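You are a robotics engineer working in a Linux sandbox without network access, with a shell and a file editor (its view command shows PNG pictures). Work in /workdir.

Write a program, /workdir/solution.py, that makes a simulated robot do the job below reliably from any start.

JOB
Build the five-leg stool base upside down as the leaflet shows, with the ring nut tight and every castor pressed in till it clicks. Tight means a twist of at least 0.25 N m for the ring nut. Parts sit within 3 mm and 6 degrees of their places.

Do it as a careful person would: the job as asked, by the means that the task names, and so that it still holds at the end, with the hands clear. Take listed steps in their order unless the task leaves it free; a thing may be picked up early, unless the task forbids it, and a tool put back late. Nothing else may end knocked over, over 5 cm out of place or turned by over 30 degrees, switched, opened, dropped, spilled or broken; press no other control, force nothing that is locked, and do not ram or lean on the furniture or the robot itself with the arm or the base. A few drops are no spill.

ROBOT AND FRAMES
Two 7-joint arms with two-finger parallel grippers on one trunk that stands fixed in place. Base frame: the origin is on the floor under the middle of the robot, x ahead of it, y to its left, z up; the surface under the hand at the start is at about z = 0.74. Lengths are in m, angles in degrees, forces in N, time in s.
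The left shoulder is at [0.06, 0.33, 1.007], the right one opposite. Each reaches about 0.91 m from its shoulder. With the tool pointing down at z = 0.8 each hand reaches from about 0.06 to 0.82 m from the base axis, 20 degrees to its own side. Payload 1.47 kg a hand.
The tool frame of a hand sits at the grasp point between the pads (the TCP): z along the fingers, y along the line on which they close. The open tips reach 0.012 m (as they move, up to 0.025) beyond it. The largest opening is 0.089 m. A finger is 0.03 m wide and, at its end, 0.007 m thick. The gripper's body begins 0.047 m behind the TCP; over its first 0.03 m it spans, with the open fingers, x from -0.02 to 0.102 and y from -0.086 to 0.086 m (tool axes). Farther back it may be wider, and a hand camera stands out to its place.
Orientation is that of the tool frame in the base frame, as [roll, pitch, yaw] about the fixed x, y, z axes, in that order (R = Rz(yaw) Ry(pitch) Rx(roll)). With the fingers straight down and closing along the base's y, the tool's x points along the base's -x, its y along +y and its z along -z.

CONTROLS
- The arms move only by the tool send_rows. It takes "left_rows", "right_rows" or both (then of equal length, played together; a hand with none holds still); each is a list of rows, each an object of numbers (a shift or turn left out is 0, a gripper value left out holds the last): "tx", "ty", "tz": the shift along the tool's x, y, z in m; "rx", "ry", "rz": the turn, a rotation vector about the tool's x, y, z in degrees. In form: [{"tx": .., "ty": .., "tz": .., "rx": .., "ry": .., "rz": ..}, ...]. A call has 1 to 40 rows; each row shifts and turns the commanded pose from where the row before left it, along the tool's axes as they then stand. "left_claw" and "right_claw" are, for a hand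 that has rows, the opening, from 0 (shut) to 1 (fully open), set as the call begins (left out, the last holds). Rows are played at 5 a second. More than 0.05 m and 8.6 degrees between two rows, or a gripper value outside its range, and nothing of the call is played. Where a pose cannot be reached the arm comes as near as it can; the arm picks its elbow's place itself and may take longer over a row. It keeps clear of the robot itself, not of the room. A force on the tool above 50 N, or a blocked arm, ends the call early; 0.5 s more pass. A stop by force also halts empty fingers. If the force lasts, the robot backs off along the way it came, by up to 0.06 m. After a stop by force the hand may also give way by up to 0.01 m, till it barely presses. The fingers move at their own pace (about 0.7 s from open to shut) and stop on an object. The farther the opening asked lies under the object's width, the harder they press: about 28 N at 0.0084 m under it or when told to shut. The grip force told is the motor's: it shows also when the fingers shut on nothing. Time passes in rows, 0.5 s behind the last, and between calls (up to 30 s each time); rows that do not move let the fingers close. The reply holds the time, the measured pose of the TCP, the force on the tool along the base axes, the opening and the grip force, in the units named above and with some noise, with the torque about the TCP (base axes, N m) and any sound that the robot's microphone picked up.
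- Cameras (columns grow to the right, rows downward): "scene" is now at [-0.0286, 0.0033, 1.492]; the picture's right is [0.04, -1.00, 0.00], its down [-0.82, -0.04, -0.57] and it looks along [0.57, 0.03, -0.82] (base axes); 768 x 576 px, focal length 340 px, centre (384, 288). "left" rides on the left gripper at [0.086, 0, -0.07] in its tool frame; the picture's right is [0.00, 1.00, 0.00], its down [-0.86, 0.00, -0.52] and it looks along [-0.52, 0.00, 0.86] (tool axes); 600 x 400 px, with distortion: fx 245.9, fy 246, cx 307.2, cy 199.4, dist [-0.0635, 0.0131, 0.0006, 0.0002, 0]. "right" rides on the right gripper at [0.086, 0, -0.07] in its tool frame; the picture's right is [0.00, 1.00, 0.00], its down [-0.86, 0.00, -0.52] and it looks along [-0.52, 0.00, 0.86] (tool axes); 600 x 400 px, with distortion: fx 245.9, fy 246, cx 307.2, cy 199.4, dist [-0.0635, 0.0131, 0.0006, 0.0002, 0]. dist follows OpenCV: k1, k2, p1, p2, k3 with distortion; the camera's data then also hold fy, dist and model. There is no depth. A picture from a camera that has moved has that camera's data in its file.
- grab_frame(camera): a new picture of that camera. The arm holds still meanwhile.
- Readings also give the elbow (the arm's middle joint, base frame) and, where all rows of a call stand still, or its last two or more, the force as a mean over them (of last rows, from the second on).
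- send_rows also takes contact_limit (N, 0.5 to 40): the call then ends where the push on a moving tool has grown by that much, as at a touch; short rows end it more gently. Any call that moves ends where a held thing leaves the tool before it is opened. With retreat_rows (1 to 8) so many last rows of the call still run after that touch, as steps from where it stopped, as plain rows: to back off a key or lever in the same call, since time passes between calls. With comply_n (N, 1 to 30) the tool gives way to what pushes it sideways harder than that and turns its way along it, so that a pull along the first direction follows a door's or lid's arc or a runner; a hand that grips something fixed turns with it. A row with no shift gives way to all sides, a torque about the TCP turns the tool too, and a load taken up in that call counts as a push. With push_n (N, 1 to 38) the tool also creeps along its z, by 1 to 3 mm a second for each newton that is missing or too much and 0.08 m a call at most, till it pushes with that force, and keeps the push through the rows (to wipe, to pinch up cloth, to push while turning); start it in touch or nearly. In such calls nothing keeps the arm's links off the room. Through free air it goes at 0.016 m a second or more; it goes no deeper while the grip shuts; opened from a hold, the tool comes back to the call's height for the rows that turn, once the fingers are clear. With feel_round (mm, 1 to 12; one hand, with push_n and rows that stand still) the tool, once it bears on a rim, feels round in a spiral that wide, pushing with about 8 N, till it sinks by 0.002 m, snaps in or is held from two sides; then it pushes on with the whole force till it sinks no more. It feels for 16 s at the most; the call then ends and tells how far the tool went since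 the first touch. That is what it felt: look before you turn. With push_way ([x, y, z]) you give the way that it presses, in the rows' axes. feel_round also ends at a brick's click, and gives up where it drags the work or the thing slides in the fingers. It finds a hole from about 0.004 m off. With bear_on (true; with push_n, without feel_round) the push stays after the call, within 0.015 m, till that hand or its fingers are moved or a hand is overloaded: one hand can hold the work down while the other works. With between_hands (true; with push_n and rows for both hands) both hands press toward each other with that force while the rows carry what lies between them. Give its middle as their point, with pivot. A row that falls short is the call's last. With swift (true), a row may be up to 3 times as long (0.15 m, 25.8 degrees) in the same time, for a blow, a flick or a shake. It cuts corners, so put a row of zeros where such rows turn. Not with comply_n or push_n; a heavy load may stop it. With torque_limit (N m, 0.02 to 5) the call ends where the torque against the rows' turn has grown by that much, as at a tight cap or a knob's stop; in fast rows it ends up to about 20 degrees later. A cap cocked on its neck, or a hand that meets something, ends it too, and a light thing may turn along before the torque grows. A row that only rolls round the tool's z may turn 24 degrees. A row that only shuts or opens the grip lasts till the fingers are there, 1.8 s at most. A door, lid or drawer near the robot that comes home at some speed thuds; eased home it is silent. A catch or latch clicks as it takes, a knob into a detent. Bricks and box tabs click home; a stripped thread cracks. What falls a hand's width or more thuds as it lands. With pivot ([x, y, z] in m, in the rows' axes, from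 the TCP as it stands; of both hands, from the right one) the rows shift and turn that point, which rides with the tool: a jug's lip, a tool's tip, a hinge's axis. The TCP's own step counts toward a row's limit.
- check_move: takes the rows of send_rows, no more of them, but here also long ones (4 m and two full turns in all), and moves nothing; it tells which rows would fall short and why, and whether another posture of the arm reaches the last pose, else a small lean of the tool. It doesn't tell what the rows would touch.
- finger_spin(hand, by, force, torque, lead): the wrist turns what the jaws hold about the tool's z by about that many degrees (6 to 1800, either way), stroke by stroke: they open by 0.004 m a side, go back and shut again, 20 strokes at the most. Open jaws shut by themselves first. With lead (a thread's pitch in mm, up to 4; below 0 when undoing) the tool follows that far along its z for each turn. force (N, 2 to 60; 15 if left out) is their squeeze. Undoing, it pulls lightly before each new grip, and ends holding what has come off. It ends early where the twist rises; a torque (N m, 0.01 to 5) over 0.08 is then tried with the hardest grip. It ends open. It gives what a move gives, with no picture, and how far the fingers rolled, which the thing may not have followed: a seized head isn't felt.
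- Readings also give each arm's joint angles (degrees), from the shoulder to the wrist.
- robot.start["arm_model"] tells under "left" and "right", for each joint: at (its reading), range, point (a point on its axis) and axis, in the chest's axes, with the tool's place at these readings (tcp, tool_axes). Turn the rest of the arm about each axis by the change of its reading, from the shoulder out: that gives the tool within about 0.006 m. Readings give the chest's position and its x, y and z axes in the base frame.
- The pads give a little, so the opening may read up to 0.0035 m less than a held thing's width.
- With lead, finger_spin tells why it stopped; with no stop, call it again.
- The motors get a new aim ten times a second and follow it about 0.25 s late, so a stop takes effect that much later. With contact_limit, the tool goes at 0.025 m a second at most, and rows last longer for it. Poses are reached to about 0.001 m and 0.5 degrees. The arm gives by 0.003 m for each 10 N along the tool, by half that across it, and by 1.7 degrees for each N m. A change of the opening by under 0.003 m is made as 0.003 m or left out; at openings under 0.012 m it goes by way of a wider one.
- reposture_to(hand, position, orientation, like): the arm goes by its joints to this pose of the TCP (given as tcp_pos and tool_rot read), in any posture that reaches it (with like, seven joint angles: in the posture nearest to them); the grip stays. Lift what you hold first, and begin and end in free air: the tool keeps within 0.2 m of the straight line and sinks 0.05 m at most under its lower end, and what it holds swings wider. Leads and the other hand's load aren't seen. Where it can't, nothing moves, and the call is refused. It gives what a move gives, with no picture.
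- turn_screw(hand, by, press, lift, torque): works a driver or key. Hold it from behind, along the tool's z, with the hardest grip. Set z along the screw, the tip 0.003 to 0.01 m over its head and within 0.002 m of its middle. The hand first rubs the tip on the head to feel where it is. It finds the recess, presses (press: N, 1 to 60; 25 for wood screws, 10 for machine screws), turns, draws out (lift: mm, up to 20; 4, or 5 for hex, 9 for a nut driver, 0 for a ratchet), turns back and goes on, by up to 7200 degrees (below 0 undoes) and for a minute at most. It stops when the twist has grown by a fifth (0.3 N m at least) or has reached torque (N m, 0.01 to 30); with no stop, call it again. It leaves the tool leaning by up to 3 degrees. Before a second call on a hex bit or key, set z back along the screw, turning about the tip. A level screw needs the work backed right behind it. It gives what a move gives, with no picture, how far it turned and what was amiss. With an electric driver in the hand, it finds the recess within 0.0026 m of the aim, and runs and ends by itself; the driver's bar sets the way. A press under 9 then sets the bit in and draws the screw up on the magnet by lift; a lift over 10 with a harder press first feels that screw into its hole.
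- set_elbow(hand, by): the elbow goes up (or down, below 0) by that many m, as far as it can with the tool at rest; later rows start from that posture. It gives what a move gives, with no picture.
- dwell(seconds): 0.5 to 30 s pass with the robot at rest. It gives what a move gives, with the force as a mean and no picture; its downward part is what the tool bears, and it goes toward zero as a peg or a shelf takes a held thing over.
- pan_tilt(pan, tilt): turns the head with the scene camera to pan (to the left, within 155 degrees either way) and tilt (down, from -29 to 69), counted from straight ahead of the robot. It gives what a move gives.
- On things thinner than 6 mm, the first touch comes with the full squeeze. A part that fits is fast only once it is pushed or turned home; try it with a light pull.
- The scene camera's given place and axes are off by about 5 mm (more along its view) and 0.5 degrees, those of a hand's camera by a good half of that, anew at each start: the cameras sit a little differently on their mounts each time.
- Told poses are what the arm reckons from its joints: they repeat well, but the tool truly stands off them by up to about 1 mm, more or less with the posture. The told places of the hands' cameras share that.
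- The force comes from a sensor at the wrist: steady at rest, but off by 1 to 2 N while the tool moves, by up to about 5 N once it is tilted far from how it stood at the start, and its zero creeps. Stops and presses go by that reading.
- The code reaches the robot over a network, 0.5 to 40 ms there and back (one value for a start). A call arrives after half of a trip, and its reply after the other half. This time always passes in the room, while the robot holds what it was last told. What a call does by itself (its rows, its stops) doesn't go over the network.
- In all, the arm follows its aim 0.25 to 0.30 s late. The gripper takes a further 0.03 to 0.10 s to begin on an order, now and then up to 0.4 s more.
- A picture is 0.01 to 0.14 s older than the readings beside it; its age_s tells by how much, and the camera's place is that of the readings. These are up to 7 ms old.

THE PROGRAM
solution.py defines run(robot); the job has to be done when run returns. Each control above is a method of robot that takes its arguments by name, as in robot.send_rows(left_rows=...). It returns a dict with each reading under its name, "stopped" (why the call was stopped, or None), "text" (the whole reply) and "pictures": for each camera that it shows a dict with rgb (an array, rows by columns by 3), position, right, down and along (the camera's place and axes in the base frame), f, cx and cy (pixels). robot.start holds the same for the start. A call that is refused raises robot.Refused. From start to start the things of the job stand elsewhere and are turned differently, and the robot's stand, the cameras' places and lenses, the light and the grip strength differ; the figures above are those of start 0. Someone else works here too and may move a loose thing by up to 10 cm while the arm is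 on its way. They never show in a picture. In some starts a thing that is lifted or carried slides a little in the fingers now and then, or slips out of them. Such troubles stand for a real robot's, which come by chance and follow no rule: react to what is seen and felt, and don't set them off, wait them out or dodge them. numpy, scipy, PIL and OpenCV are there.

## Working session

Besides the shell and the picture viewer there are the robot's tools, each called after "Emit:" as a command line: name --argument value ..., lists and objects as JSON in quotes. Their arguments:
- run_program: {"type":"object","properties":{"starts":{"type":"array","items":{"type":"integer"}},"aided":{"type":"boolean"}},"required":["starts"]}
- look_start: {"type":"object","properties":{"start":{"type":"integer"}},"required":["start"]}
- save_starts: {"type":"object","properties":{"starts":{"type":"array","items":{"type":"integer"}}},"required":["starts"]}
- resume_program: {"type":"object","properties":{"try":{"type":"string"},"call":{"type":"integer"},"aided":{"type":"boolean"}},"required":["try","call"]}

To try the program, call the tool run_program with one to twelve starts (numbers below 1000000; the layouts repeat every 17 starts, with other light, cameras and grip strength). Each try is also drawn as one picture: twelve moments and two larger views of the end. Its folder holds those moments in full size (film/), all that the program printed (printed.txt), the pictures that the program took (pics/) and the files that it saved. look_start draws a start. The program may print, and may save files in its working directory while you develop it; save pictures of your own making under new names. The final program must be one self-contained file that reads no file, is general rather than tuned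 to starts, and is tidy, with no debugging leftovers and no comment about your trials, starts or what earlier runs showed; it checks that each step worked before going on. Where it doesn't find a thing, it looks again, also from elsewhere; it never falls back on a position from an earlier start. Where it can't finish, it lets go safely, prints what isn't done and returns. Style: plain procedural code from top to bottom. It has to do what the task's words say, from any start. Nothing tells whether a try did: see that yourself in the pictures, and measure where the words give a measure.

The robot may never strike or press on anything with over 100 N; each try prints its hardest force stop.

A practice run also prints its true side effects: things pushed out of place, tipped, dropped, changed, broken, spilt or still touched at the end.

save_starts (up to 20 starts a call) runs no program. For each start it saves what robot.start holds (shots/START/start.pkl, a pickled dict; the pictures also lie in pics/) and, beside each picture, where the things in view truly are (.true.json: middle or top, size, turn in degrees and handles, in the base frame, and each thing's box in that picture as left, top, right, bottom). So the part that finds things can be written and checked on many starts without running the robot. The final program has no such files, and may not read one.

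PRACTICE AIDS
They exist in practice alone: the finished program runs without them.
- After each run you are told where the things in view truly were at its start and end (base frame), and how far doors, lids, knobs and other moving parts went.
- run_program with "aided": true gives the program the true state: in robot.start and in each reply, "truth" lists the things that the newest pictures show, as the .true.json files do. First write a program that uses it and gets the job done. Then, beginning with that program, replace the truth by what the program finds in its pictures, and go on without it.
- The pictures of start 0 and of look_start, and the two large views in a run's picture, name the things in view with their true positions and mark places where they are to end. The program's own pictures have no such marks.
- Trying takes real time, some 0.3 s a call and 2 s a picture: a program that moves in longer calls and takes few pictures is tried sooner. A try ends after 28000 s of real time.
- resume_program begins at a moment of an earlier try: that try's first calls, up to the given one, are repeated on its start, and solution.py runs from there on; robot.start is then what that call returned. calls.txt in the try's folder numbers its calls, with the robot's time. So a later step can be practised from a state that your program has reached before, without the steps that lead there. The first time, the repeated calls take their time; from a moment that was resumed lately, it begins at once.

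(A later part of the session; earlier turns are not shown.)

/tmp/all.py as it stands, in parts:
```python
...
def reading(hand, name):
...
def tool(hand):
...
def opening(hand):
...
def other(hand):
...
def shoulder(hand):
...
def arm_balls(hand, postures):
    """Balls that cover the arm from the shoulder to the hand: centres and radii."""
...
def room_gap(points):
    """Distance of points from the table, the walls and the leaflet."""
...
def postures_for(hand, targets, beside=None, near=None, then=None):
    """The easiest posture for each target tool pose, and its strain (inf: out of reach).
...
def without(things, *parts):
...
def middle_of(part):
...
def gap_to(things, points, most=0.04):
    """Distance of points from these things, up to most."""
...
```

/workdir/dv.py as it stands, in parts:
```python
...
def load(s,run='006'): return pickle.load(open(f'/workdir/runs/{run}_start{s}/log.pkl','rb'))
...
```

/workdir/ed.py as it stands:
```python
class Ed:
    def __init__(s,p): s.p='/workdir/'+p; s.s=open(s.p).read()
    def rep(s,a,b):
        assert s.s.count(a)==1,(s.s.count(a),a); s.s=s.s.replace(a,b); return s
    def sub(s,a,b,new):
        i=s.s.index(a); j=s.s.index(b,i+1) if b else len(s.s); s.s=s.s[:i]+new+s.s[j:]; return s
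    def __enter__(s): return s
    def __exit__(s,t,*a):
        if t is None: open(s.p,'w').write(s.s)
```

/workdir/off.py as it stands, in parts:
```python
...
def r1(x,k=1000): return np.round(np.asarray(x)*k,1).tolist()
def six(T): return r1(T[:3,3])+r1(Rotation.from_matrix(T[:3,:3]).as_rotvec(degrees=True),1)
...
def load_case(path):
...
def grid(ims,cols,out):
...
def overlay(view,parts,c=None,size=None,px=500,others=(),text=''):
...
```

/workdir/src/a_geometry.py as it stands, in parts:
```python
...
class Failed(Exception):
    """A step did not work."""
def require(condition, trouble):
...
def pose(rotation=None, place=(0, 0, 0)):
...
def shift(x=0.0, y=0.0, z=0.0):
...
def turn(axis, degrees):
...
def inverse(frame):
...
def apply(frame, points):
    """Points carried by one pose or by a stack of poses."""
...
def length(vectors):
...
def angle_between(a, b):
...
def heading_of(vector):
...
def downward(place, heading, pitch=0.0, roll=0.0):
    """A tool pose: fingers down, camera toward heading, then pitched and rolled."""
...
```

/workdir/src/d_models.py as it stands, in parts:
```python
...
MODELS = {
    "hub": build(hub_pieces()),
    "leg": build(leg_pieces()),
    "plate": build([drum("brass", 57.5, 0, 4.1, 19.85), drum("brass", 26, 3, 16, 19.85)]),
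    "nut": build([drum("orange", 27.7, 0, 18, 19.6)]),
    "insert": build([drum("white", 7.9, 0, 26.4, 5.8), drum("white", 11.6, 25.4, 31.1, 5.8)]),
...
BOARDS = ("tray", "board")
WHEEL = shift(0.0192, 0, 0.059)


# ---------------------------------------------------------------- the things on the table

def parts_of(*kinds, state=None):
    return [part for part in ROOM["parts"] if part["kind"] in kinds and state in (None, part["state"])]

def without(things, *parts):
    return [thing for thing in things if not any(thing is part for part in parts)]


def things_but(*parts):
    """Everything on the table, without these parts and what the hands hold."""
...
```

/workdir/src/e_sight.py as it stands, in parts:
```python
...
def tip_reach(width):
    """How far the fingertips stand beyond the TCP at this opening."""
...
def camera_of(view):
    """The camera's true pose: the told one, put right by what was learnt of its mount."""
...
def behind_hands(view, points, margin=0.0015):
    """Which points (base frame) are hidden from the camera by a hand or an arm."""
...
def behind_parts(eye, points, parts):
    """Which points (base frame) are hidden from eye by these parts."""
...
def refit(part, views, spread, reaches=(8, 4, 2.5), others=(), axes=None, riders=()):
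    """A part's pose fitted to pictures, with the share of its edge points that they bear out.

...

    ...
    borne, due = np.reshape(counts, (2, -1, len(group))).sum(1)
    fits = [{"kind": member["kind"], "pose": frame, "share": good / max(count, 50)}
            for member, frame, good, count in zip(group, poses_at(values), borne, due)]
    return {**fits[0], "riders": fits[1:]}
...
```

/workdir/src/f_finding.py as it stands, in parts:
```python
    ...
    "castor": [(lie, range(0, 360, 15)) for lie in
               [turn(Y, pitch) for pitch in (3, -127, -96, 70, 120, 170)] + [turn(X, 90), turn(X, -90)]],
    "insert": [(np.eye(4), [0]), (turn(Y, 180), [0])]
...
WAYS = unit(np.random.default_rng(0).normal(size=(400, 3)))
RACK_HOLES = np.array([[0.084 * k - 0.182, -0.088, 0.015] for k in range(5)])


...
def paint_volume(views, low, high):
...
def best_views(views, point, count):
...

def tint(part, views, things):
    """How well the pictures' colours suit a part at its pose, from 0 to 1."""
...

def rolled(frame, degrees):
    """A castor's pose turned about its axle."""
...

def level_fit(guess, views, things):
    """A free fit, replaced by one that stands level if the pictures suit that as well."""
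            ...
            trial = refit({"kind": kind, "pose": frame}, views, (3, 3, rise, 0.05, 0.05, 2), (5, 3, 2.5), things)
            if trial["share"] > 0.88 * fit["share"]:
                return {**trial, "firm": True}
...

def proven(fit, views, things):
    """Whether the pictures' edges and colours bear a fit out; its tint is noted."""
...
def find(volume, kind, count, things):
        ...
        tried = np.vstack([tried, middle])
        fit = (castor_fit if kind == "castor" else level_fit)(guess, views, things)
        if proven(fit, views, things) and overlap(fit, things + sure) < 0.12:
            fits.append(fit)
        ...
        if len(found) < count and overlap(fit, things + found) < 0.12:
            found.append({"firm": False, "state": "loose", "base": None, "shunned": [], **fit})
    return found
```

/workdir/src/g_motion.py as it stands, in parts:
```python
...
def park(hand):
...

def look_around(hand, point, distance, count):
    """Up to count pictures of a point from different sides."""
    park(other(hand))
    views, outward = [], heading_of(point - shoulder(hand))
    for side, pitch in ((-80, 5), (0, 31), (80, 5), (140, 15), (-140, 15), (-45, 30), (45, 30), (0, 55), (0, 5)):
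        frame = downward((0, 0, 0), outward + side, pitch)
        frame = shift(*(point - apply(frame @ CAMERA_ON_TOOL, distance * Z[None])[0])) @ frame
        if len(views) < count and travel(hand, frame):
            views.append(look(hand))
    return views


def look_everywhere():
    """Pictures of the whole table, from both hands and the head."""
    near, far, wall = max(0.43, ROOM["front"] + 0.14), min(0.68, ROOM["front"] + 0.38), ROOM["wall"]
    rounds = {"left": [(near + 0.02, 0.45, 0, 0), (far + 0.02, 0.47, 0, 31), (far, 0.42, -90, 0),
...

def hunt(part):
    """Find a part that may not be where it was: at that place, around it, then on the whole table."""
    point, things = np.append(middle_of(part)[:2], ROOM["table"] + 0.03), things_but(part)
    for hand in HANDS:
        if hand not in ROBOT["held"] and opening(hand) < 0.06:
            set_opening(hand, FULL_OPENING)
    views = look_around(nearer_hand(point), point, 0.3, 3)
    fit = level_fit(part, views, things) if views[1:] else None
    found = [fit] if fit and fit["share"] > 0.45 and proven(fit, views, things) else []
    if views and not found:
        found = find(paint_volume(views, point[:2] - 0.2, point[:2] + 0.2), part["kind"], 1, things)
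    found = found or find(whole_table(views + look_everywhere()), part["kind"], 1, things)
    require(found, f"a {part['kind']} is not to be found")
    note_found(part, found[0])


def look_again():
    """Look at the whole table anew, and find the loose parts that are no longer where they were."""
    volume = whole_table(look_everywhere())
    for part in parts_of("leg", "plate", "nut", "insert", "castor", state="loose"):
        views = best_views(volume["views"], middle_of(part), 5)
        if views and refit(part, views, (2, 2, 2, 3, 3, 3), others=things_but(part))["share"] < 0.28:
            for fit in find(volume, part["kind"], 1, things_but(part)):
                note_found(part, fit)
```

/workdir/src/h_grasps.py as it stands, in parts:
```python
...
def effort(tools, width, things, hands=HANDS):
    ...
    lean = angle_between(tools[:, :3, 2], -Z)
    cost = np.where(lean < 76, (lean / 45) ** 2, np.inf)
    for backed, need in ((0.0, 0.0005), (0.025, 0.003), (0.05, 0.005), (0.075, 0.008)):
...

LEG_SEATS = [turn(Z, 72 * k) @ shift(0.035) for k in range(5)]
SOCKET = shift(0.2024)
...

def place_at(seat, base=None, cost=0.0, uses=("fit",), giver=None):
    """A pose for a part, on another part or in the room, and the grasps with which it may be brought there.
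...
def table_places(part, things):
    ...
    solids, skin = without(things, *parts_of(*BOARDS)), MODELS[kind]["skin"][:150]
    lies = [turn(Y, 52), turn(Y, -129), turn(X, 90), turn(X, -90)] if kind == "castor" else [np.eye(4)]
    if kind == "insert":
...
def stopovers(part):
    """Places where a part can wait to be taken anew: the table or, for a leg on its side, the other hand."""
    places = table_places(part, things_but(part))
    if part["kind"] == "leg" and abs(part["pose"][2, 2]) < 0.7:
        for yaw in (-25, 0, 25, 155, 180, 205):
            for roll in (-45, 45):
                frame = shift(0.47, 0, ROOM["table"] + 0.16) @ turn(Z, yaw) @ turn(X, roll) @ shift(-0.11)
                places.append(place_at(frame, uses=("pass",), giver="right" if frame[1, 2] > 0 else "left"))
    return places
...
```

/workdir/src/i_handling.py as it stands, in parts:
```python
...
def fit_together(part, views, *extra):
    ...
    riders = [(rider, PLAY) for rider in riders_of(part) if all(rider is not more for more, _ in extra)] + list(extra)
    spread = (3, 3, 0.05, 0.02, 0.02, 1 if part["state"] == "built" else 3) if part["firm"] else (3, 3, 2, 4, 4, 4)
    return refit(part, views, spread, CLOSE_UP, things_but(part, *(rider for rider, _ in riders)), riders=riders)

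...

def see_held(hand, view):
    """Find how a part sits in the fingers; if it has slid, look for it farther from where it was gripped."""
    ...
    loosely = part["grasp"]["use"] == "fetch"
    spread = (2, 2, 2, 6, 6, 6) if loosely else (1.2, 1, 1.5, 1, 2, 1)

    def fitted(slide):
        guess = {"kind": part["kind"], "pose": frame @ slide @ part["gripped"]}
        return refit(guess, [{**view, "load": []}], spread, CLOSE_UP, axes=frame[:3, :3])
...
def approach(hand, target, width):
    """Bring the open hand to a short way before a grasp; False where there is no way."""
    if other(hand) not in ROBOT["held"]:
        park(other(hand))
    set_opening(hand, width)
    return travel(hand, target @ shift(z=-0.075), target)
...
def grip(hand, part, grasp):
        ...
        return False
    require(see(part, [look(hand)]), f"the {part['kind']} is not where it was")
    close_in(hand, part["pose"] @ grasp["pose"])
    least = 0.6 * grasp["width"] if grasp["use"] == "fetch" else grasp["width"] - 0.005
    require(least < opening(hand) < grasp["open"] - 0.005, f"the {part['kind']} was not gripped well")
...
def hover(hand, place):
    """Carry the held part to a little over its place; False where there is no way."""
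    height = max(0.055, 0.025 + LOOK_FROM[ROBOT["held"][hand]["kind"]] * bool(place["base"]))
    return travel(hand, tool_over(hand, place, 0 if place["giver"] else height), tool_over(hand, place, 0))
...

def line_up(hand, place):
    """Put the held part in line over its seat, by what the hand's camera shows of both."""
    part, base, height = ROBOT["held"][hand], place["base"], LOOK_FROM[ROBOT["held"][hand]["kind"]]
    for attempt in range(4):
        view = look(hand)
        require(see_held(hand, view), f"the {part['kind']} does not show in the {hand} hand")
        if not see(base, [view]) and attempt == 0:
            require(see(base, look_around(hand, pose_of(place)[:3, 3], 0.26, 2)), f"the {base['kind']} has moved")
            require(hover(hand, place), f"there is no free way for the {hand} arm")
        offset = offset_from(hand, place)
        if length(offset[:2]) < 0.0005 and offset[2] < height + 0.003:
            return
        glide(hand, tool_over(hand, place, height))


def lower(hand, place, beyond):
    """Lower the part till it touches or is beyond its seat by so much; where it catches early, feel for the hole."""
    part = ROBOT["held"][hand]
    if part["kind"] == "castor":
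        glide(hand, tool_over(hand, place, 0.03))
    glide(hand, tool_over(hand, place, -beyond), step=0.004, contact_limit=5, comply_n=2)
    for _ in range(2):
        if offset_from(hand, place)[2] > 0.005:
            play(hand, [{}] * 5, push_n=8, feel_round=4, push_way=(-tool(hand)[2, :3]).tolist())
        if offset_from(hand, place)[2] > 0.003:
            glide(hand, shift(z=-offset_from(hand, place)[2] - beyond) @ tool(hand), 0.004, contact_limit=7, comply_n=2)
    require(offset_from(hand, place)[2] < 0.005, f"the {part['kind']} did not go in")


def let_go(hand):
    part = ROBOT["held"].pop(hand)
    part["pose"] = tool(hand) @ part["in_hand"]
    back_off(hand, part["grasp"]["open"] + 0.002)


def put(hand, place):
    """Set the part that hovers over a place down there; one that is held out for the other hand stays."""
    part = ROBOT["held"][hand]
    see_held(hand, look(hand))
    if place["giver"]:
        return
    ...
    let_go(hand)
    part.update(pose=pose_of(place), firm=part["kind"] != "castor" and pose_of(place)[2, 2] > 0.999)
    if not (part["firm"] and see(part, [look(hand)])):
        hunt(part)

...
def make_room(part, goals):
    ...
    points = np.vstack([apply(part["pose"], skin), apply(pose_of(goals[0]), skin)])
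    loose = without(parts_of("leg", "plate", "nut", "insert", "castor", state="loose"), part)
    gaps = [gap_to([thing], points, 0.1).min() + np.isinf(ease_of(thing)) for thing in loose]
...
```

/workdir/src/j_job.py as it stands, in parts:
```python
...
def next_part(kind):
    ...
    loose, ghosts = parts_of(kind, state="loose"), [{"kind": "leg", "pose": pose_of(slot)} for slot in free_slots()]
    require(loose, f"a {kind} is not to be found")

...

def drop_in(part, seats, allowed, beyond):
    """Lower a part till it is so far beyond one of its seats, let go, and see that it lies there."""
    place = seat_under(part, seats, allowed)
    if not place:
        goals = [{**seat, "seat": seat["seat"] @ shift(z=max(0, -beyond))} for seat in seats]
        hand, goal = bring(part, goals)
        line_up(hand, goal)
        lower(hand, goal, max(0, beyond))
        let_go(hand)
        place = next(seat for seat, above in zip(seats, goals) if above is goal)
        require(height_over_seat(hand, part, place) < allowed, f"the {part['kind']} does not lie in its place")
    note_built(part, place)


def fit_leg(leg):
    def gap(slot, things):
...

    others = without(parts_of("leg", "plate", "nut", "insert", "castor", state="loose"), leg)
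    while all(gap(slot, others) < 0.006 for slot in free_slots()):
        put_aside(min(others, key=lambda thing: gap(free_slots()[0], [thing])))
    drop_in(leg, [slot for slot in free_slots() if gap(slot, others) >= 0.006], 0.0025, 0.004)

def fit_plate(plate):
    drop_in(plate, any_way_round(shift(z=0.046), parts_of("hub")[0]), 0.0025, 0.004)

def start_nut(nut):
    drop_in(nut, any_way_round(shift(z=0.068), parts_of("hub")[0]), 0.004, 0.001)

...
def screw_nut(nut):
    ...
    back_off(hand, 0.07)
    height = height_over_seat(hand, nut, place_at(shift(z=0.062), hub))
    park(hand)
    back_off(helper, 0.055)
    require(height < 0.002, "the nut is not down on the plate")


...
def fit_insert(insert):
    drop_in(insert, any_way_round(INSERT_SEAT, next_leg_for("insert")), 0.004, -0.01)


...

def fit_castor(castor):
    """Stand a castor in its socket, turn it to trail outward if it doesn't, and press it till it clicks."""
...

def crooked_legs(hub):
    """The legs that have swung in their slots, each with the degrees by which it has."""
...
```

```bash
cd /workdir; for r in 35 36 37; do echo == $r; grep -n -B4 "hand met something" runs/020_start$r/dev.txt | grep -v "POSTURE" | sed -e "s/stopped in row \([0-9]*\) ([a-z]* hand): the force on the tool changed by as much.*/STOP\1/" | cut -c1-160 | tail -16; done; python3 - <<'E'
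exec(open('/workdir/off.py').read())
for s in range(17):
    room,parts=pickle.load(open(f'/workdir/v/found{s}.pkl','rb'))
    print(s,'wall %.3f'%room['wall'],[(r1(p['pose'][2,:3],1),np.round(middle_of(p),2).tolist()) for p in parts if p['kind']=='castor' and not p['firm']])
E
```

```text
== 35
== 36
== 37
339-[730 t1195]   grip right castor [565.2, -116.6, 784.5] [0.8, 0.0, -0.6] carry cost 1.5 lean 65 w 48
340-[734 t1218]     see castor True [np.float64(0.53)] [0.1, 1.0, -5.4, -3.8, -2.7, -0.3]
341-[736 t1222]        right {'contact_limit': 5} F [-1.1, 0.7, -0.3] w 59.2 z 770.2 Tz -0.04 STOP3
342:[736 t1222] FAILED fit_castor the right hand met something
--
350-[798 t1294] FIT_CASTOR castor real 1986 cpu 193
351-[798 t1294]   grip right castor [564.9, -115.9, 783.7] [0.8, -0.0, -0.6] carry cost 1.5 lean 64 w 48
352-[802 t1319]     see castor True [np.float64(0.55)] [1.1, 0.8, -4.5, -3.4, -1.6, -1.1]
353-[804 t1323]        right {'contact_limit': 5} F [-1.1, 0.6, -0.9] w 60.0 z 773.2 Tz -0.07 STOP2
354:[804 t1323] FAILED fit_castor the right hand met something
--
360-[826 t1353] FIT_CASTOR castor real 2083 cpu 210
361-[826 t1353]   grip right castor [564.9, -115.9, 783.6] [0.8, -0.0, -0.6] carry cost 1.5 lean 64 w 48
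362-[830 t1373]     see castor True [np.float64(0.55)] [0.5, 0.3, -4.7, -3.8, -1.5, -0.5]
363-[832 t1376]        right {'contact_limit': 5} F [-1.0, 0.4, -0.9] w 60.0 z 770.8 Tz -0.05 STOP3
364:[832 t1376] FAILED fit_castor the right hand met something
0 wall -0.567 [([0.7, -0.0, -0.7], [0.39, -0.52, 0.77])]
1 wall -0.565 [([-0.2, -0.0, 1.0], [0.64, -0.42, 0.8])]
2 wall -0.515 [([-0.8, 0.0, -0.5], [0.33, -0.33, 0.78]), ([-0.2, 0.0, 1.0], [0.41, -0.37, 0.8]), ([0.0, 1.0, -0.3], [0.72, -0.4, 0.77])]
3 wall -0.569 [([-0.0, 1.0, -0.0], [0.82, -0.43, 0.76]), ([0.8, 0.0, -0.6], [0.46, -0.52, 0.77])]
4 wall -0.573 [([-0.2, 0.0, 1.0], [0.48, -0.44, 0.81]), ([-0.0, 1.0, 0.0], [0.69, -0.44, 0.78]), ([-0.0, -1.0, 0.0], [0.57, -0.47, 0.78])]
5 wall -0.570 [([0.0, 1.0, 0.0], [0.57, -0.47, 0.78]), ([-0.2, -0.9, -0.4], [0.43, -0.48, 0.77])]
6 wall -0.513 [([-0.1, -0.0, 1.0], [0.74, -0.38, 0.8])]
7 wall -0.516 [([0.4, 0.9, 0.0], [0.41, -0.42, 0.77]), ([0.0, 1.0, -0.0], [0.83, -0.41, 0.78])]
8 wall -0.616 [([0.3, 0.9, -0.3], [0.39, -0.54, 0.77]), ([0.0, 1.0, 0.0], [0.75, -0.46, 0.78]), ([-0.0, -0.0, 1.0], [0.58, -0.5, 0.81]), ([0.2, -0.0, 1.0], [0.67, -0.49, 0.8])]
9 wall -0.567 [([0.0, 1.0, -0.0], [0.69, -0.49, 0.77]), ([-0.1, -0.0, 1.0], [0.54, -0.45, 0.81])]
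10 wall -0.613 [([-0.2, 0.0, 1.0], [0.58, -0.49, 0.8]), ([0.0, 1.0, -0.0], [0.69, -0.48, 0.78])]
11 wall -0.571 [([0.0, 1.0, -0.0], [0.62, -0.4, 0.78]), ([0.3, 0.0, 0.9], [0.29, -0.45, 0.8])]
12 wall -0.618 [([-0.0, 1.0, -0.0], [0.83, -0.5, 0.78]), ([-0.2, -0.0, 1.0], [0.55, -0.48, 0.8]), ([1.0, 0.0, -0.0], [0.47, -0.58, 0.77]), ([0.5, -0.0, 0.9], [0.71, -0.48, 0.8])]
13 wall -0.523 [([0.0, 1.0, 0.0], [0.72, -0.34, 0.78]), ([-0.0, 1.0, 0.0], [0.42, -0.3, 0.78])]
14 wall -0.515 [([0.5, 0.0, -0.8], [0.48, -0.48, 0.77]), ([0.2, 0.9, -0.3], [0.86, -0.41, 0.77])]
15 wall -0.567 [([-0.3, 0.9, 0.2], [0.79, -0.48, 0.77])]
16 wall -0.518 [([-0.3, 0.9, 0.4], [0.7, -0.43, 0.77]), ([-0.1, -0.0, 1.0], [0.53, -0.39, 0.81]), ([-0.3, 0.0, 1.0], [0.62, -0.38, 0.81])]
```

```bash
cd /workdir; python3 - <<'E'
exec(open('/workdir/off.py').read())
part,views=load_case('runs/020_start37/c0734see.pkl')
v=views[0]; T=v['hands']['right'][0]; print(six(T), T[:3,0].round(2),T[:3,2].round(2))
G=T@shift(z=.075)
q=postures_for('right',G[None],near=v['hands']['right'][2])[0]
c,r=arm_balls('right',q)
th=without(ROOM['parts'],part)
print('ball gaps to things',r1(gap_to(th,c[0],.1)-r)); print('room',r1(room_gap(c[0])-r))
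print('hand',r1(clearance(G[None],hand_points(.06),th)),r1(clearance(G[None],hand_points(.06),[part])))
a=overlay(v,[part],px=900); b=overlay(v,[part],middle_of(part),.13,600)
grid([a,b],2,'v/m.png')
E
```

```text
[630.0, -234.1, 798.0, -60.5, -101.9, -38.1] [-0.2   0.37  0.91] [-0.44  0.79 -0.42]
ball gaps to things [40.0, 40.0, 45.0, 40.0, 45.0, 45.0, 50.0, 45.0, 45.0, 50.0, 50.0, 46.2, 15.0, 70.0]
room [207.1, 231.5, 171.0, 157.8, 88.0, 104.3, 154.9, 136.0, 117.1, 145.0, 83.5, 58.2, 27.0, 98.5]
hand [3.9] [3.9]
```

View /workdir/v/m.png

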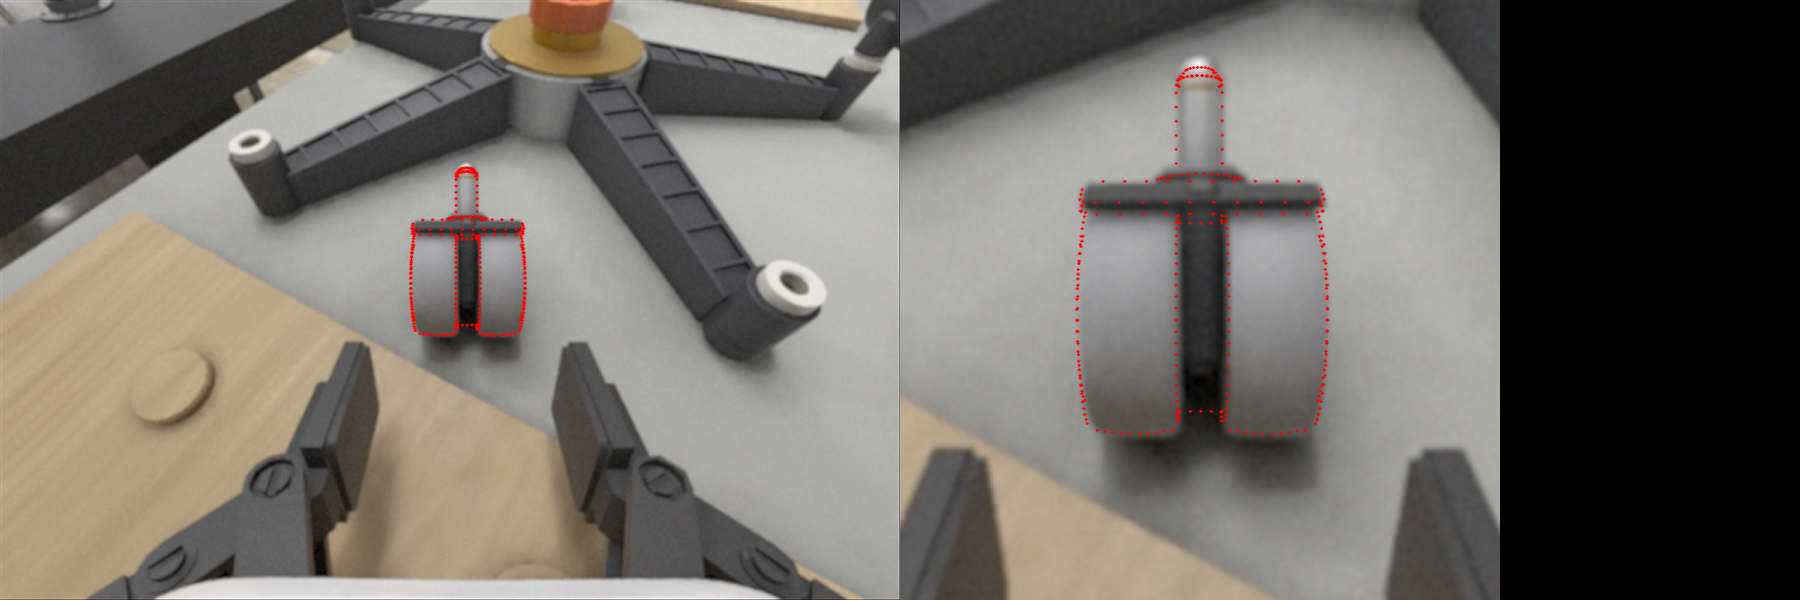

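```bash
cd /workdir; OMP_NUM_THREADS=1 python3 - <<'E'
exec(open('/workdir/off.py').read())
m=MODELS['castor']; pts=np.vstack([m['edges']]); print(r1(m['middle']))
for com in (m['middle'],np.array([.014,0,.050]),np.array([.012,0,.045])):
    th=np.arange(-180,180,1); h=np.array([(apply(turn(Y,t),com[None])[0,2]-apply(turn(Y,t),pts)[:,2].min()) for t in th])
    mins=[(int(th[k]),round(h[k]*1000,1)) for k in range(360) if h[k]<=h[np.arange(k-6,k+7)%360].min()]
    maxs=[(int(th[k]),round(h[k]*1000,1)) for k in range(360) if h[k]>=h[np.arange(k-6,k+7)%360].max()]
    print('min',mins,'max',maxs)
E
cat t16.py | head -30; grep -h "found castor\|put .*\]" runs/020_start3[5-8]/dev.txt | grep -A1 "put .*\[\(0.8\|-0.8\|1.0\|0.6\|0.0, 1.0\|0.0, -1.0\)" | cut -c1-130 | head -20
```

```text
[17.0, 0.0, 55.2]
min [(-134, np.float64(24.9)), (-97, np.float64(26.9)), (75, np.float64(25.1))] max [(-108, np.float64(27.4)), (-20, np.float64(58.9)), (150, np.float64(28.3))]
min [(-133, np.float64(26.3)), (-90, np.float64(24.6)), (48, np.float64(26.3)), (75, np.float64(26.6))] max [(-121, np.float64(26.9)), (-19, np.float64(53.0)), (63, np.float64(27.2)), (150, np.float64(34.3))]
min [(-90, np.float64(22.6)), (48, np.float64(24.4))] max [(-19, np.float64(47.6)), (154, np.float64(39.6))]
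exec(open('off.py').read())
# store the castor cases: wheel pose, views, things
out=[]
for s in map(int,sys.argv[1:]):
    hub,views=load_case(f'runs/01[89]_start{s+17}/c*survey.pkl')
    ok=[calibrate([v for v in views[-8:] if v['camera']==h],hub) for h in HANDS]
    hub['pose']=level_fit(hub,views[-8:],[])['pose']; calibrate([v for v in views if v['camera']=='scene'],hub)
    room,parts=pickle.load(open(f'v/found{s}.pkl','rb')); ROOM.update(room); ROOM['parts']=parts
    idx=[[k for k,v in enumerate(views) if any(v is w for w in best_views(views,middle_of(c),5))] for c in parts_of('castor')]
    keep=sorted({k for i in idx for k in i})
    pickle.dump((dict(ROOM),{k:ROBOT[k] for k in('mount','arm')},{k:{a:b for a,b in views[k].items() if a not in('slopes','paints')} for k in keep},idx),open(f'v/cast{s}.pkl','wb'))
[534 t814]   put [553.0, -174.0, 746.9] [-0.8, 0.0, 0.6] lean 37 cost 5.2 
[549 t830]     found castor 0.5 [1.0, -0.2, -3.2, -0.0, -1.2, 0.2] None
--
[665 t1042]   put [526.2, -73.6, 787.6] [0.8, 0.0, -0.6] lean 9 cost 18.2 
[680 t1063]     found castor 0.42 [-7.8, 23.6, -43.1, -33.2, -21.2, -2.4] False
--
[629 t987]   put [533.0, -134.0, 746.9] [-0.8, 0.0, 0.6] lean 22 cost 5.2 
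[644 t1004]     found castor 0.52 [-1.9, 1.1, -3.4, 0.5, 1.2, -0.6] None
[682 t1071]   put [294.4, -8.2, 741.4] [0.6, -0.0, 0.8] lean 10 cost 8.0 
[697 t1087]     found castor 0.51 [49.4, 10.5, -33.8, 2.4, 3.1, -35.1] False
--
[612 t960]   put [577.0, -194.0, 746.9] [-0.8, 0.0, 0.6] lean 37 cost 5.3 
[627 t977]     found castor 0.46 [0.1, -0.2, -2.1, -0.3, -0.6, 0.2] None
--
[864 t1439]   put [410.6, -286.8, 799.6] [0.8, 0.0, -0.6] lean 9 cost 18.5 
[879 t1456]     found castor 0.48 [-3.8, -3.2, -6.0, 3.2, -4.5, 0.0] None
[893 t1550]   put [410.6, -286.8, 799.6] [0.8, 0.0, -0.6] lean 9 cost 18.5 
[908 t1567]     found castor 0.47 [-3.8, -2.5, -6.0, 3.5, -4.6, 0.2] None
--
[983 t1728]   put [410.6, -286.8, 799.6] [0.8, 0.0, -0.6] lean 9 cost 18.5 
```

```bash
cd /workdir; cp -r src src_020; cat > e1.py <<'E'
from ed import Ed
with Ed('src/e_sight.py') as e:
    e.rep('''    fits = [{"kind": member["kind"], "pose": frame, "share": good / max(count, 50)}
''','''    fits = [{"kind": member["kind"], "pose": frame, "share": good / max(count, 50), "proof": good - 0.3 * count}
''')
with Ed('src/d_models.py') as e:
    e.rep('''WHEEL = shift(0.0192, 0, 0.059)
''','''WHEEL = shift(0.0192, 0, 0.059)
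RACK_HOLES = np.array([[0.084 * k - 0.182, -0.088, 0.015] for k in range(5)])
LEG_SEATS = [turn(Z, 72 * k) @ shift(0.035) for k in range(5)]
SOCKET = shift(0.2024)
INSERT_SEAT, CASTOR_SEAT = SOCKET @ shift(z=0.0155), SOCKET @ shift(z=0.0237)
''')
with Ed('src/f_finding.py') as e:
    e.rep('''RACK_HOLES = np.array([[0.084 * k - 0.182, -0.088, 0.015] for k in range(5)])
''','')
    e.rep('(3, -127, -96, 70, 120, 170)','(3, -125, -92, 55, 120, 170)')
    e.rep('''def tint(part, views, things):''','''def sunk(kind, frames, things):
    """Whether a thing at each of these poses would be sunk into the table or one of these things."""
    skin = apply(frames, MODELS[kind]["skin"][:600])
    return np.sum(np.minimum(skin[..., 2] - ROOM["table"], gap_to(things, skin, 0.002)) < -0.003, -1) > 2


def tint(part, views, things):''')
    e.sub('def rolled(frame, degrees):','def level_fit','''def castor_holes():
    """The points at which the tip of a castor that stands in the rack or in a socket comes to rest."""
    holes = [apply(tray["pose"], RACK_HOLES) for tray in parts_of("tray")]
    return np.vstack([np.zeros(3), *holes, *[(leg["pose"] @ CASTOR_SEAT)[:3, 3] for leg in parts_of("leg", state="built")]])


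def castor_fit(guess, views, things):
    """A castor's wheels are fitted first, then its stem: upright in a hole, or where it shows best."""
    def fitted(frames, spread, reaches):
        fits = [refit({"kind": "castor", "pose": frame}, views, spread, reaches, things) for frame in frames]
        return sorted(fits, key=lambda fit: -fit["proof"])

    wheels = fitted([guess["pose"], *castor_poses(guess["pose"], views)], (3, 3, 3, 5, 5, 5), (6, 4, 2.5))[0]
    if wheels["share"] < 0.25:
        return wheels
    frames = np.array([wheels["pose"] @ WHEEL @ turn(Z, side) @ turn(Y, degrees) @ inverse(WHEEL)
                       for side in (0, 180) for degrees in range(0, 360, 2)])
    misses = length(frames[:, None, :3, 3] - castor_holes()).min(1) + (frames[:, 2, 2] < 0.966)
    if misses.min() < 0.008:
        axle = frames[misses.argmin()] @ WHEEL
        upright = shift(*axle[:3, 3]) @ turn(Z, heading_of(axle[:3, 1]) - 90) @ inverse(WHEEL)
        return {**fitted([upright], (2, 2, 2, 0.05, 0.05, 3), (3, 2.5))[0], "firm": True}
    frames = frames[::5]
    clear = ~sunk("castor", frames, things)
    best = fitted(frames[clear] if clear.any() else frames, (0.5, 0.5, 0.5, 2, 2, 2), (2.5,))[:4]
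    return fitted([fit["pose"] for fit in best], (2, 2, 2, 3, 3, 3), (3, 2.5, 2.5))[0]


''')
    e.rep('''            if trial["share"] > 0.88 * fit["share"]:''','''            if trial["share"] > 0.88 * fit["share"] and not sunk(kind, trial["pose"], things):''')
    e.rep('''def proven(fit, views, things):''','''def full_fit(guess, views, things):
    return (castor_fit if guess["kind"] == "castor" else level_fit)(guess, views, things)


def proven(fit, views, things):''')
    e.rep('''(castor_fit if kind == "castor" else level_fit)(guess, views, things)
        if''','''full_fit(guess, views, things)
        if''')
    e.rep('''"base": None, "shunned": [], **fit}''','''"base": None, "shunned": [], "stops": [], **fit}''')
with Ed('src/g_motion.py') as e:
    e.sub('def look_around','def look_everywhere','''def look_around(hand, point, distance, count):
    """Up to count pictures of a point from different sides."""
    park(other(hand))
    views, outward = [], heading_of(point - shoulder(hand))
    for side, pitch in ((-80, 5), (0, 31), (80, 5), (140, 15), (-140, 15), (-45, 5), (45, 5), (0, 5),
                        (-50, 60), (50, 60), (0, 60), (-45, 31), (45, 31), (0, 45)):
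        frame = downward((0, 0, 0), outward + side, pitch)
        camera = frame @ CAMERA_ON_TOOL
        if len(views) < count and all(angle_between(view["told"][:3, 2], camera[:3, 2]) > 14 for view in views):
            if travel(hand, shift(*(point - camera[:3, 3] - distance * camera[:3, 2])) @ frame):
                views.append(look(hand))
    return views


''')
    e.sub('def hunt(part):',None,'''def hunt(part):
    """Find a part that may not be where it was: at that place, around it, then on the whole table."""
    kind, things = part["kind"], things_but(part)
    point = np.append(middle_of(part)[:2], min(middle_of(part)[2], ROOM["table"] + 0.04))
    for hand in HANDS:
        if hand not in ROBOT["held"] and opening(hand) < 0.06:
            set_opening(hand, FULL_OPENING)
    views = look_around(nearer_hand(point), point, 0.22 if kind in ("castor", "insert") else 0.3, 3 + (kind == "castor"))
    fit = full_fit(part, views, things) if views[1:] else {"share": 0}
    found = [fit] if fit["share"] > 0.42 and proven(fit, views, things) and not sunk(kind, fit["pose"], things) else []
    if views and not found:
        found = find(paint_volume(views, point[:2] - 0.2, point[:2] + 0.2), kind, 1, things)
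    found = found or find(whole_table(views + look_everywhere()), kind, 1, things)
    require(found, f"the {kind} is not to be found")
    note_found(part, found[0])


def look_again():
    """Look at the whole table anew, and find the loose parts that are no longer where they were."""
    volume = whole_table(look_everywhere())
    for part in loose_parts():
        views = best_views(volume["views"], middle_of(part), 5)
        share = refit(part, views, (2, 2, 2, 3, 3, 3), others=things_but(part))["share"] if views else 1
        if share < 0.3:
            for fit in find(volume, part["kind"], 1, things_but(part)):
                if fit["share"] > share + 0.1:
                    note_found(part, fit)
''')
with Ed('src/d_models.py') as e:
    e.rep('''def without(things, *parts):''','''def loose_parts():
    return parts_of("leg", "plate", "nut", "insert", "castor", state="loose")


def without(things, *parts):''')
with Ed('src/h_grasps.py') as e:
    e.sub('LEG_SEATS = ','def place_at','')
    e.rep('''    cost = np.where(lean < 76, (lean / 45) ** 2, np.inf)''','''    cost = np.where(lean < 73, (lean / 45) ** 2 + (np.maximum(0, lean - 50) / 7) ** 2, np.inf)''')
    e.rep('''[turn(Y, 52), turn(Y, -129), turn(X, 90), turn(X, -90)]''','''[turn(Y, 49), turn(Y, -91), turn(X, 90), turn(X, -90)]''')
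    e.rep('''    places = table_places(part, things_but(part))
    if part''','''    places = table_places(part, things_but(part))
    for place in places:
        for earlier in part["stops"]:
            if angle_between(place["seat"][2, :3], earlier[2, :3]) < 15:
                place["cost"] += 1 + 2 * (length((place["seat"] - earlier)[:3, 3]) < 0.08)
    if part''')
with Ed('src/i_handling.py') as e:
    e.rep('''    spread = (3, 3, 0.05, 0.02, 0.02, 1 if part["state"] == "built" else 3) if part["firm"] else (3, 3, 2, 4, 4, 4)
''','''    spread = (3, 3, 1, 0.4, 0.4, 3) if part["kind"] == "castor" else (3, 3, 2, 4, 4, 4)
    if part["firm"]:
        spread = (3, 3, 0.05, 0.02, 0.02, 1 if part["state"] == "built" else 3)
''')
    e.rep('''def see_held(hand, view):''','''def shows(view, points):
    """The share of these points (base frame) that neither a hand nor its load hides."""
    return np.mean(~behind_hands(view, points) & ~behind_parts(camera_of(view)[:3, 3], points, view["load"]))


def ring(frame, radius):
    return np.array([(frame @ turn(Z, angle) @ shift(radius))[:3, 3] for angle in ROUND])


def see_held(hand, view):''')
    e.rep('''    spread = (2, 2, 2, 6, 6, 6) if loosely else (1.2, 1, 1.5, 1, 2, 1)
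''','''    spread = (2, 2, 2, 6, 6, 6) if loosely else (1.2, 1, 1.5, 1, 2, 1)
    if part["kind"] == "castor" and not loosely and shows(view, ring(frame @ part["in_hand"] @ shift(z=0.008), 0.0075)) < 0.4:
        spread = (1.2, 1, 1.5, 0.5, 0.4, 0.5)
''')
    e.rep('''    require(see(part, [look(hand)]), f"the {part['kind']} is not where it was")
    close_in(hand, part["pose"] @ grasp["pose"])
''','''    views, points = [look(hand)], hand_points(grasp["open"])
    require(see(part, views), f"the {part['kind']} is not where it was")
    target = part["pose"] @ grasp["pose"]
    for thing in without(loose_parts(), part):
        if gap_to([thing], apply(target, points)).min() < 0.012:
            see(thing, views)
    if clearance(target[None], points, things_but(part))[0] < -0.001:
        return False
    close_in(hand, target)
''')
    e.rep('''    height = max(0.055, 0.025''','''    if other(hand) not in ROBOT["held"]:
        park(other(hand))
    height = max(0.055, 0.025''')
    e.sub('def line_up(hand, place):','def let_go','''def line_up(hand, place):
    """Put the held part in line over its seat, by what the hand's camera shows of both."""
    part, base, height = ROBOT["held"][hand], place["base"], LOOK_FROM[ROBOT["held"][hand]["kind"]]
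    for attempt in range(4):
        view = look(hand)
        require(see_held(hand, view), f"the {part['kind']} does not show in the {hand} hand")
        hidden = part["kind"] == "castor" and shows(view, ring(pose_of(place) @ shift(z=0.024), 0.0116)) < 0.5
        if (hidden or not see(base, [view])) and attempt == 0:
            require(see(base, look_around(hand, pose_of(place)[:3, 3], 0.26, 2)), f"the {base['kind']} has moved")
            require(hover(hand, place), f"there is no free way for the {hand} arm")
        offset = offset_from(hand, place)
        if length(offset[:2]) < 0.0006 and offset[2] < height + 0.003:
            return
        glide(hand, tool_over(hand, place, height))


def lower(hand, place, beyond):
    """Lower the part till it touches or is beyond its seat by so much; where it catches early, feel for the hole."""
    part = ROBOT["held"][hand]
    entered, near, force = (0.021, 0.005, 15) if part["kind"] == "castor" else (0.005, 0.003, 7)
    if part["kind"] == "castor":
        glide(hand, tool_over(hand, place, 0.03))
    glide(hand, tool_over(hand, place, -beyond), step=0.004, contact_limit=5, comply_n=2)
    for attempt in range(3):
        if offset_from(hand, place)[2] > (0.01 if attempt == 2 else entered):
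            play(hand, [{}] * 5, push_n=8, feel_round=4, push_way=(-tool(hand)[2, :3]).tolist())
        if offset_from(hand, place)[2] > near:
            down = shift(z=-offset_from(hand, place)[2] - beyond)
            glide(hand, down @ tool(hand), step=0.004, contact_limit=force, comply_n=2)
    require(offset_from(hand, place)[2] < 2 * near, f"the {part['kind']} did not go in")


def tamp(part, top, force):
    """Press down on a point of a part with the fingertips; returns how far over that point they came to rest."""
    frames = [pose((part["pose"] @ grasp["pose"])[:3, :3], top) for grasp in GRASPS[part["kind"]] if grasp["use"] == "fit"]
    frames = np.array([frame @ shift(0.015 * np.sign(round(frame[2, 0], 1)), 0, -tip_reach(0.014)) for frame in frames])
    cost = effort(frames, 0.014, things_but(part)) + [[length(tool(hand)[:3, 3] - top) > 0.15] for hand in HANDS]
    for side, best in zip(*np.unravel_index(np.argsort(cost, None)[:6], cost.shape)):
        hand, frame = HANDS[side], frames[best]
        if np.isfinite(cost[side, best]) and approach(hand, frame, 0.014):
            glide(hand, shift(z=0.015) @ frame)
            glide(hand, shift(z=-0.005 - force / 3000) @ frame, step=0.002, contact_limit=force)
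            height = tool(hand)[2, 3] - frame[2, 3]
            glide(hand, shift(z=0.06) @ frame)
            return height
    raise Failed(f"the {part['kind']} cannot be pressed down")


''')
    e.rep('''    part.update(pose=pose_of(place), firm=part["kind"] != "castor" and pose_of(place)[2, 2] > 0.999)
''','''    part.update(pose=pose_of(place), firm=part["kind"] != "castor" and pose_of(place)[2, 2] > 0.999)
    part["stops"].append(part["pose"])
''')
    e.rep('''without(parts_of("leg", "plate", "nut", "insert", "castor", state="loose"), part)''','''without(loose_parts(), part)''')
with Ed('src/j_job.py') as e:
    e.rep('f"a {kind} is not to be found"','f"no {kind} is to be found"')
    e.rep('''without(parts_of("leg", "plate", "nut", "insert", "castor", state="loose"), leg)''','''without(loose_parts(), leg)''')
    e.sub('def drop_in(','def fit_leg','''def drop_in(part, seats, allowed, beyond):
    """Lower a part till it is so far beyond one of its seats, let go, and see that it lies there; returns the seat."""
    place = seat_under(part, seats, allowed)
    if not place:
        goals = [{**seat, "seat": seat["seat"] @ shift(z=max(0, -beyond))} for seat in seats]
        hand, goal = bring(part, goals)
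        line_up(hand, goal)
        lower(hand, goal, max(0, beyond))
        let_go(hand)
        place = next(seat for seat, above in zip(seats, goals) if above is goal)
        require(height_over_seat(hand, part, place) < allowed, f"the {part['kind']} does not lie in its place")
    return place


''')
    e.rep('''    drop_in(leg, [slot for slot in free_slots() if gap(slot, others) >= 0.006], 0.0025, 0.004)''','''    note_built(leg, drop_in(leg, [slot for slot in free_slots() if gap(slot, others) >= 0.006], 0.003, 0.004))''')
    e.rep('''    drop_in(plate, any_way_round(shift(z=0.046), parts_of("hub")[0]), 0.0025, 0.004)''','''    note_built(plate, drop_in(plate, any_way_round(shift(z=0.046), parts_of("hub")[0]), 0.004, 0.004))''')
    e.rep('''    drop_in(nut, any_way_round(shift(z=0.068), parts_of("hub")[0]), 0.004, 0.001)''','''    note_built(nut, drop_in(nut, any_way_round(shift(z=0.068), parts_of("hub")[0]), 0.004, 0.001))''')
    e.rep('''    height = height_over_seat(hand, nut, place_at(shift(z=0.062), hub))
    park(hand)
    back_off(helper, 0.055)
    require(height < 0.002, "the nut is not down on the plate")
''','''    back_off(helper, 0.055)
    require(height_over_seat(hand, nut, place_at(shift(z=0.062), hub)) < 0.003, "the nut is not down on the plate")
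''')
    e.rep('''    drop_in(insert, any_way_round(INSERT_SEAT, next_leg_for("insert")), 0.004, -0.01)
''','''    """Let an insert drop into its socket, and press it down if it stays high."""
    place = drop_in(insert, any_way_round(INSERT_SEAT, next_leg_for("insert")), 0.013, -0.01)
    if (insert["pose"] - pose_of(place))[2, 3] > 0.0025:
        require(tamp(insert, pose_of(place)[:3, 3] + 0.0311 * Z, 8) < 0.003, "the insert does not go down")
    note_built(insert, place)
''')
    e.sub('def fit_castor','def crooked_legs','''def press_home(hand, castor, seat):
    """Press a castor down in short steps till it clicks: in the grip, or with the fingertips if it slides there."""
    for depth in (0.009, 0.003, 0.003, 0.003):
        if "snap" not in ROBOT["heard"] and reading(hand, "contact_force")[2] < 33:
            glide(hand, shift(z=-depth) @ tool(hand), step=0.002)
    play(hand, [dict(zip(("tx", "ty", "tz"), (tool(hand)[2, :3] * reading(hand, "contact_force")[2] / 3500).tolist())), {}])
    let_go(hand)
    castor["pose"] = pose_of(seat)
    for force in (30, 40):
        if "snap" not in ROBOT["heard"]:
            tamp(castor, (pose_of(seat) @ WHEEL)[:3, 3] + 0.025 * Z, force)
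    require("snap" in ROBOT["heard"], "the castor did not click")


def fit_castor(castor):
    """Stand a castor in its socket, turn it to trail outward if it doesn't, and press it till it clicks."""
    if not castor["firm"] and not castor["stops"]:
        hunt(castor)
    seat = place_at(CASTOR_SEAT, next_leg_for("castor"))
    goals = [seat] + [place_at(CASTOR_SEAT @ turn(Z, angle), seat["base"], STOP_COST + cost, ("fit", "carry"))
                      for angle, cost in zip(SWIVELS, swivel_efforts(castor, seat).min((0, 2))) if np.isfinite(cost)]
    place, ROBOT["heard"] = seat_under(castor, goals[1:], 0.01), ""
    if not place:
        hand, place = bring(castor, goals)
        line_up(hand, place)
        lower(hand, place, 0.0)
        if place is not seat:
            let_go(hand)
    if place is not seat:
        hand = swivel(castor, seat)
    press_home(hand, castor, seat)
    note_built(castor, seat)


''')
E
python3 e1.py && (OMP_NUM_THREADS=1 python3 t10.py 0 1 2 3 4 5 6 7 8 > v/t10a.txt 2>&1 & OMP_NUM_THREADS=1 python3 t10.py 9 10 11 12 13 14 15 16 > v/t10b.txt 2>&1; wait; cat v/t10a.txt v/t10b.txt | sed -e 's/| L .*| I/| I/' -e 's/np.True_/T/g; s/True/T/g')
```

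```text
0 [T, T, T] front 0.223 wall -0.567 cpu 60
    H .40F | P .62F | N .65F | I .56F(-3,-1,0) .60F .60F .53F .58F(-2,-1,0) | C .56F .53F .56F? .52F? .39
1 [T, T, T] front 0.224 wall -0.565 cpu 36
    H .47F | P .65F | N .69F | I .62F .63F .59F .60F .58F | C .58F .56? .55F .56F? .58F
2 [T, T, T] front 0.223 wall -0.515 cpu 37
    H .49F | P .67F | N .67 | I .63F .64F .54 .52 .59(0,2,1) | C .54F .55F? .48 .47 .45?
3 [T, T, T] front 0.326 wall -0.569 cpu 34
    H .41F | P .60F | N .61 | I .63F .55F(-1,0,4) .57F .57F .59F | C .58F .56F? .55F .47? .43(1,-4,-1)
4 [T, T, T] front 0.224 wall -0.573 cpu 61
    H .43F | P .58F | N .63F | I .58F .57F(-1,-2,1) .53F(-3,-2,0) .58F(-2,-2,1) .42(1,1,3) | C .55F .53F .50 .44? .42?
5 [T, T, T] front 0.373 wall -0.570 cpu 33
    H .34F | P .65F(2,1,2) | N .65F | I .60F .64F .60F .62F .43F(3,1,0) | C .54F? .55F .52F? .50 .45
6 [T, T, T] front 0.323 wall -0.513 cpu 29
    H .35F | P .60F | N .63F | I .62F .63F .57F(-3,-1,1) .57F .60F | C .58F? .54F .53F .53F .47?
7 [T, T, T] front 0.379 wall -0.516 cpu 56
    H .41F | P .55F | N .59F | I .57F(-1,-2,0) .62F .64F .59F .63F | C .55F .53F .52F? .46(-2,-3,-1) .42?
8 [T, T, T] front 0.325 wall -0.616 cpu 53
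    H .39F | P .64F | N .62 | I .63F .61F .63F .59F .61F | C .52(2,-1,1) .49? .52? .47 .44F(1,7,0)
9 [T, T, T] front 0.233 wall -0.567 cpu 35
    H .37F(1,2,1) | P .64F(3,1,1) | N .66F(2,3,0) | I .63F .64F(2,1,3) .63F .55F .59F | C .60F(0,2,-3) .59F .60F .50? .51?
10 [T, T, T] front 0.225 wall -0.613 cpu 41
    H .35F | P .67F | N .56F | I .61F .64F .66F .58F .50F | C .58F .56? .57F .54F .46?
11 [T, T, T] front 0.177 wall -0.571 cpu 35
    H .48F? | P .64F | N .49F | I .65F .60F .58F .60F .50F | C .57F? .55F .56F .47? .45
12 [T, T, T] front 0.375 wall -0.618 cpu 42
    H .39F | P .65F | N .68F | I .67F .64F .64F .63F .55F | C .63F .58? .51? .57(2,-2,1) .52
13 [T, T, T] front 0.272 wall -0.523 cpu 35
    H .46F | P .64F | N .56F | I .62F .61F .58F .58F .56F | C .53 .58F .51? .55F? .53F
14 [T, T, T] front 0.372 wall -0.515 cpu 35
    H .34F | P .53F | N .60 | I .58F .61F .57F .58F .50F | C .53F .52F? .51F .46? .45(1,-4,-1)
15 [T, T, T] front 0.377 wall -0.567 cpu 31
    H .36F | P .54F | N .54F(0,1,3) | I .58F .60F .59F(-2,-1,0) .61F .50F | C .56F .55F? .53F .53F .47?
16 [T, T, T] front 0.275 wall -0.518 cpu 38
    H .38F | P .59F | N .63F | I .64F .57F .58F .56F .54F | C .55F .55F .50 .49? .47?
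```

```bash
cd /workdir; cat > t18.py <<'E'
exec(open('/workdir/off.py').read())
for s in range(17):
    room,parts=pickle.load(open(f'/workdir/v/found{s}.pkl','rb')); ROOM.update(room); ROOM['parts']=parts
    tr=parts_of('tray')[0]['pose']
    out=[]
    for p in parts_of('castor'):
        L=inverse(tr)@p['pose']; d=L[:3,3]-RACK_HOLES; d=d[length(d).argmin()]
        if not p['firm']: out.append(f"{r1(p['pose'][2,:3],1)} d{np.round(1000*d).astype(int).tolist()}" if length(d)<.03 else f"{r1(p['pose'][2,:3],1)} z{1000*(p['pose']@WHEEL)[2,3]-740:.0f}")
        elif length(d)>.003: out.append(f"F d{np.round(1000*d).astype(int).tolist()}")
    print(s,' | '.join(out).replace('0.0','0').replace(', ',' '))
E
python3 t18.py
```

```text
0 F d[3 0 -1] | F d[3 0 -1] | [0.7 -0 -0.7] z26
1 [-0.2 -0 1.0] z67 | F d[2 -1 -2]
2 [-0.8 0 -0.5] z36 | [-0.2 0 1.0] z68 | [0 1.0 -0.3] z30
3 [-0 1.0 -0] z23 | [0.8 0 -0.6] z26
4 [-0.2 0 1.0] z68 | [-0 1.0 0] z37 | [-0 1.0 0] z37
5 [-0.1 0.9 -0.4] z31 | [0 1.0 0] z38
6 F d[3 1 0] | [-0.1 -0 1.0] d[7 -26 -3]
7 [0.4 0.9 0] z32 | [0 1.0 -0] z37
8 [-0.2 -0 1.0] z69 | [0 1.0 0] z37 | [-0.2 -0 1.0] z69 | [0.3 0.9 -0.3] z33 | F d[-3 8 -6]
9 F d[0 -1 -3] | [0 1.0 -0] z25 | [-0.1 -0 1.0] z69
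10 [-0.2 0 1.0] z68 | [0 1.0 -0] z36
11 [0 1.0 -0] z36 | [-0.2 -0 1.0] z67
12 [-0.2 0 1.0] z68 | [-0 1.0 -0] z37 | [-0.2 -0 1.0] z68 | [1.0 -0 -0.1] z30
13 [-0 1.0 0] z36 | [0 1.0 0] z37
14 F d[3 0 -2] | F d[3 0 -1] | [0.2 0.9 -0.3] z31 | [0.5 0 -0.9] z25
15 F d[2 0 -3] | [-0.3 0.9 0.2] z32
16 [-0.1 -0 1.0] d[1 -28 -2] | [-0.3 0 1.0] z69 | [-0.3 0.9 0.4] z35
```

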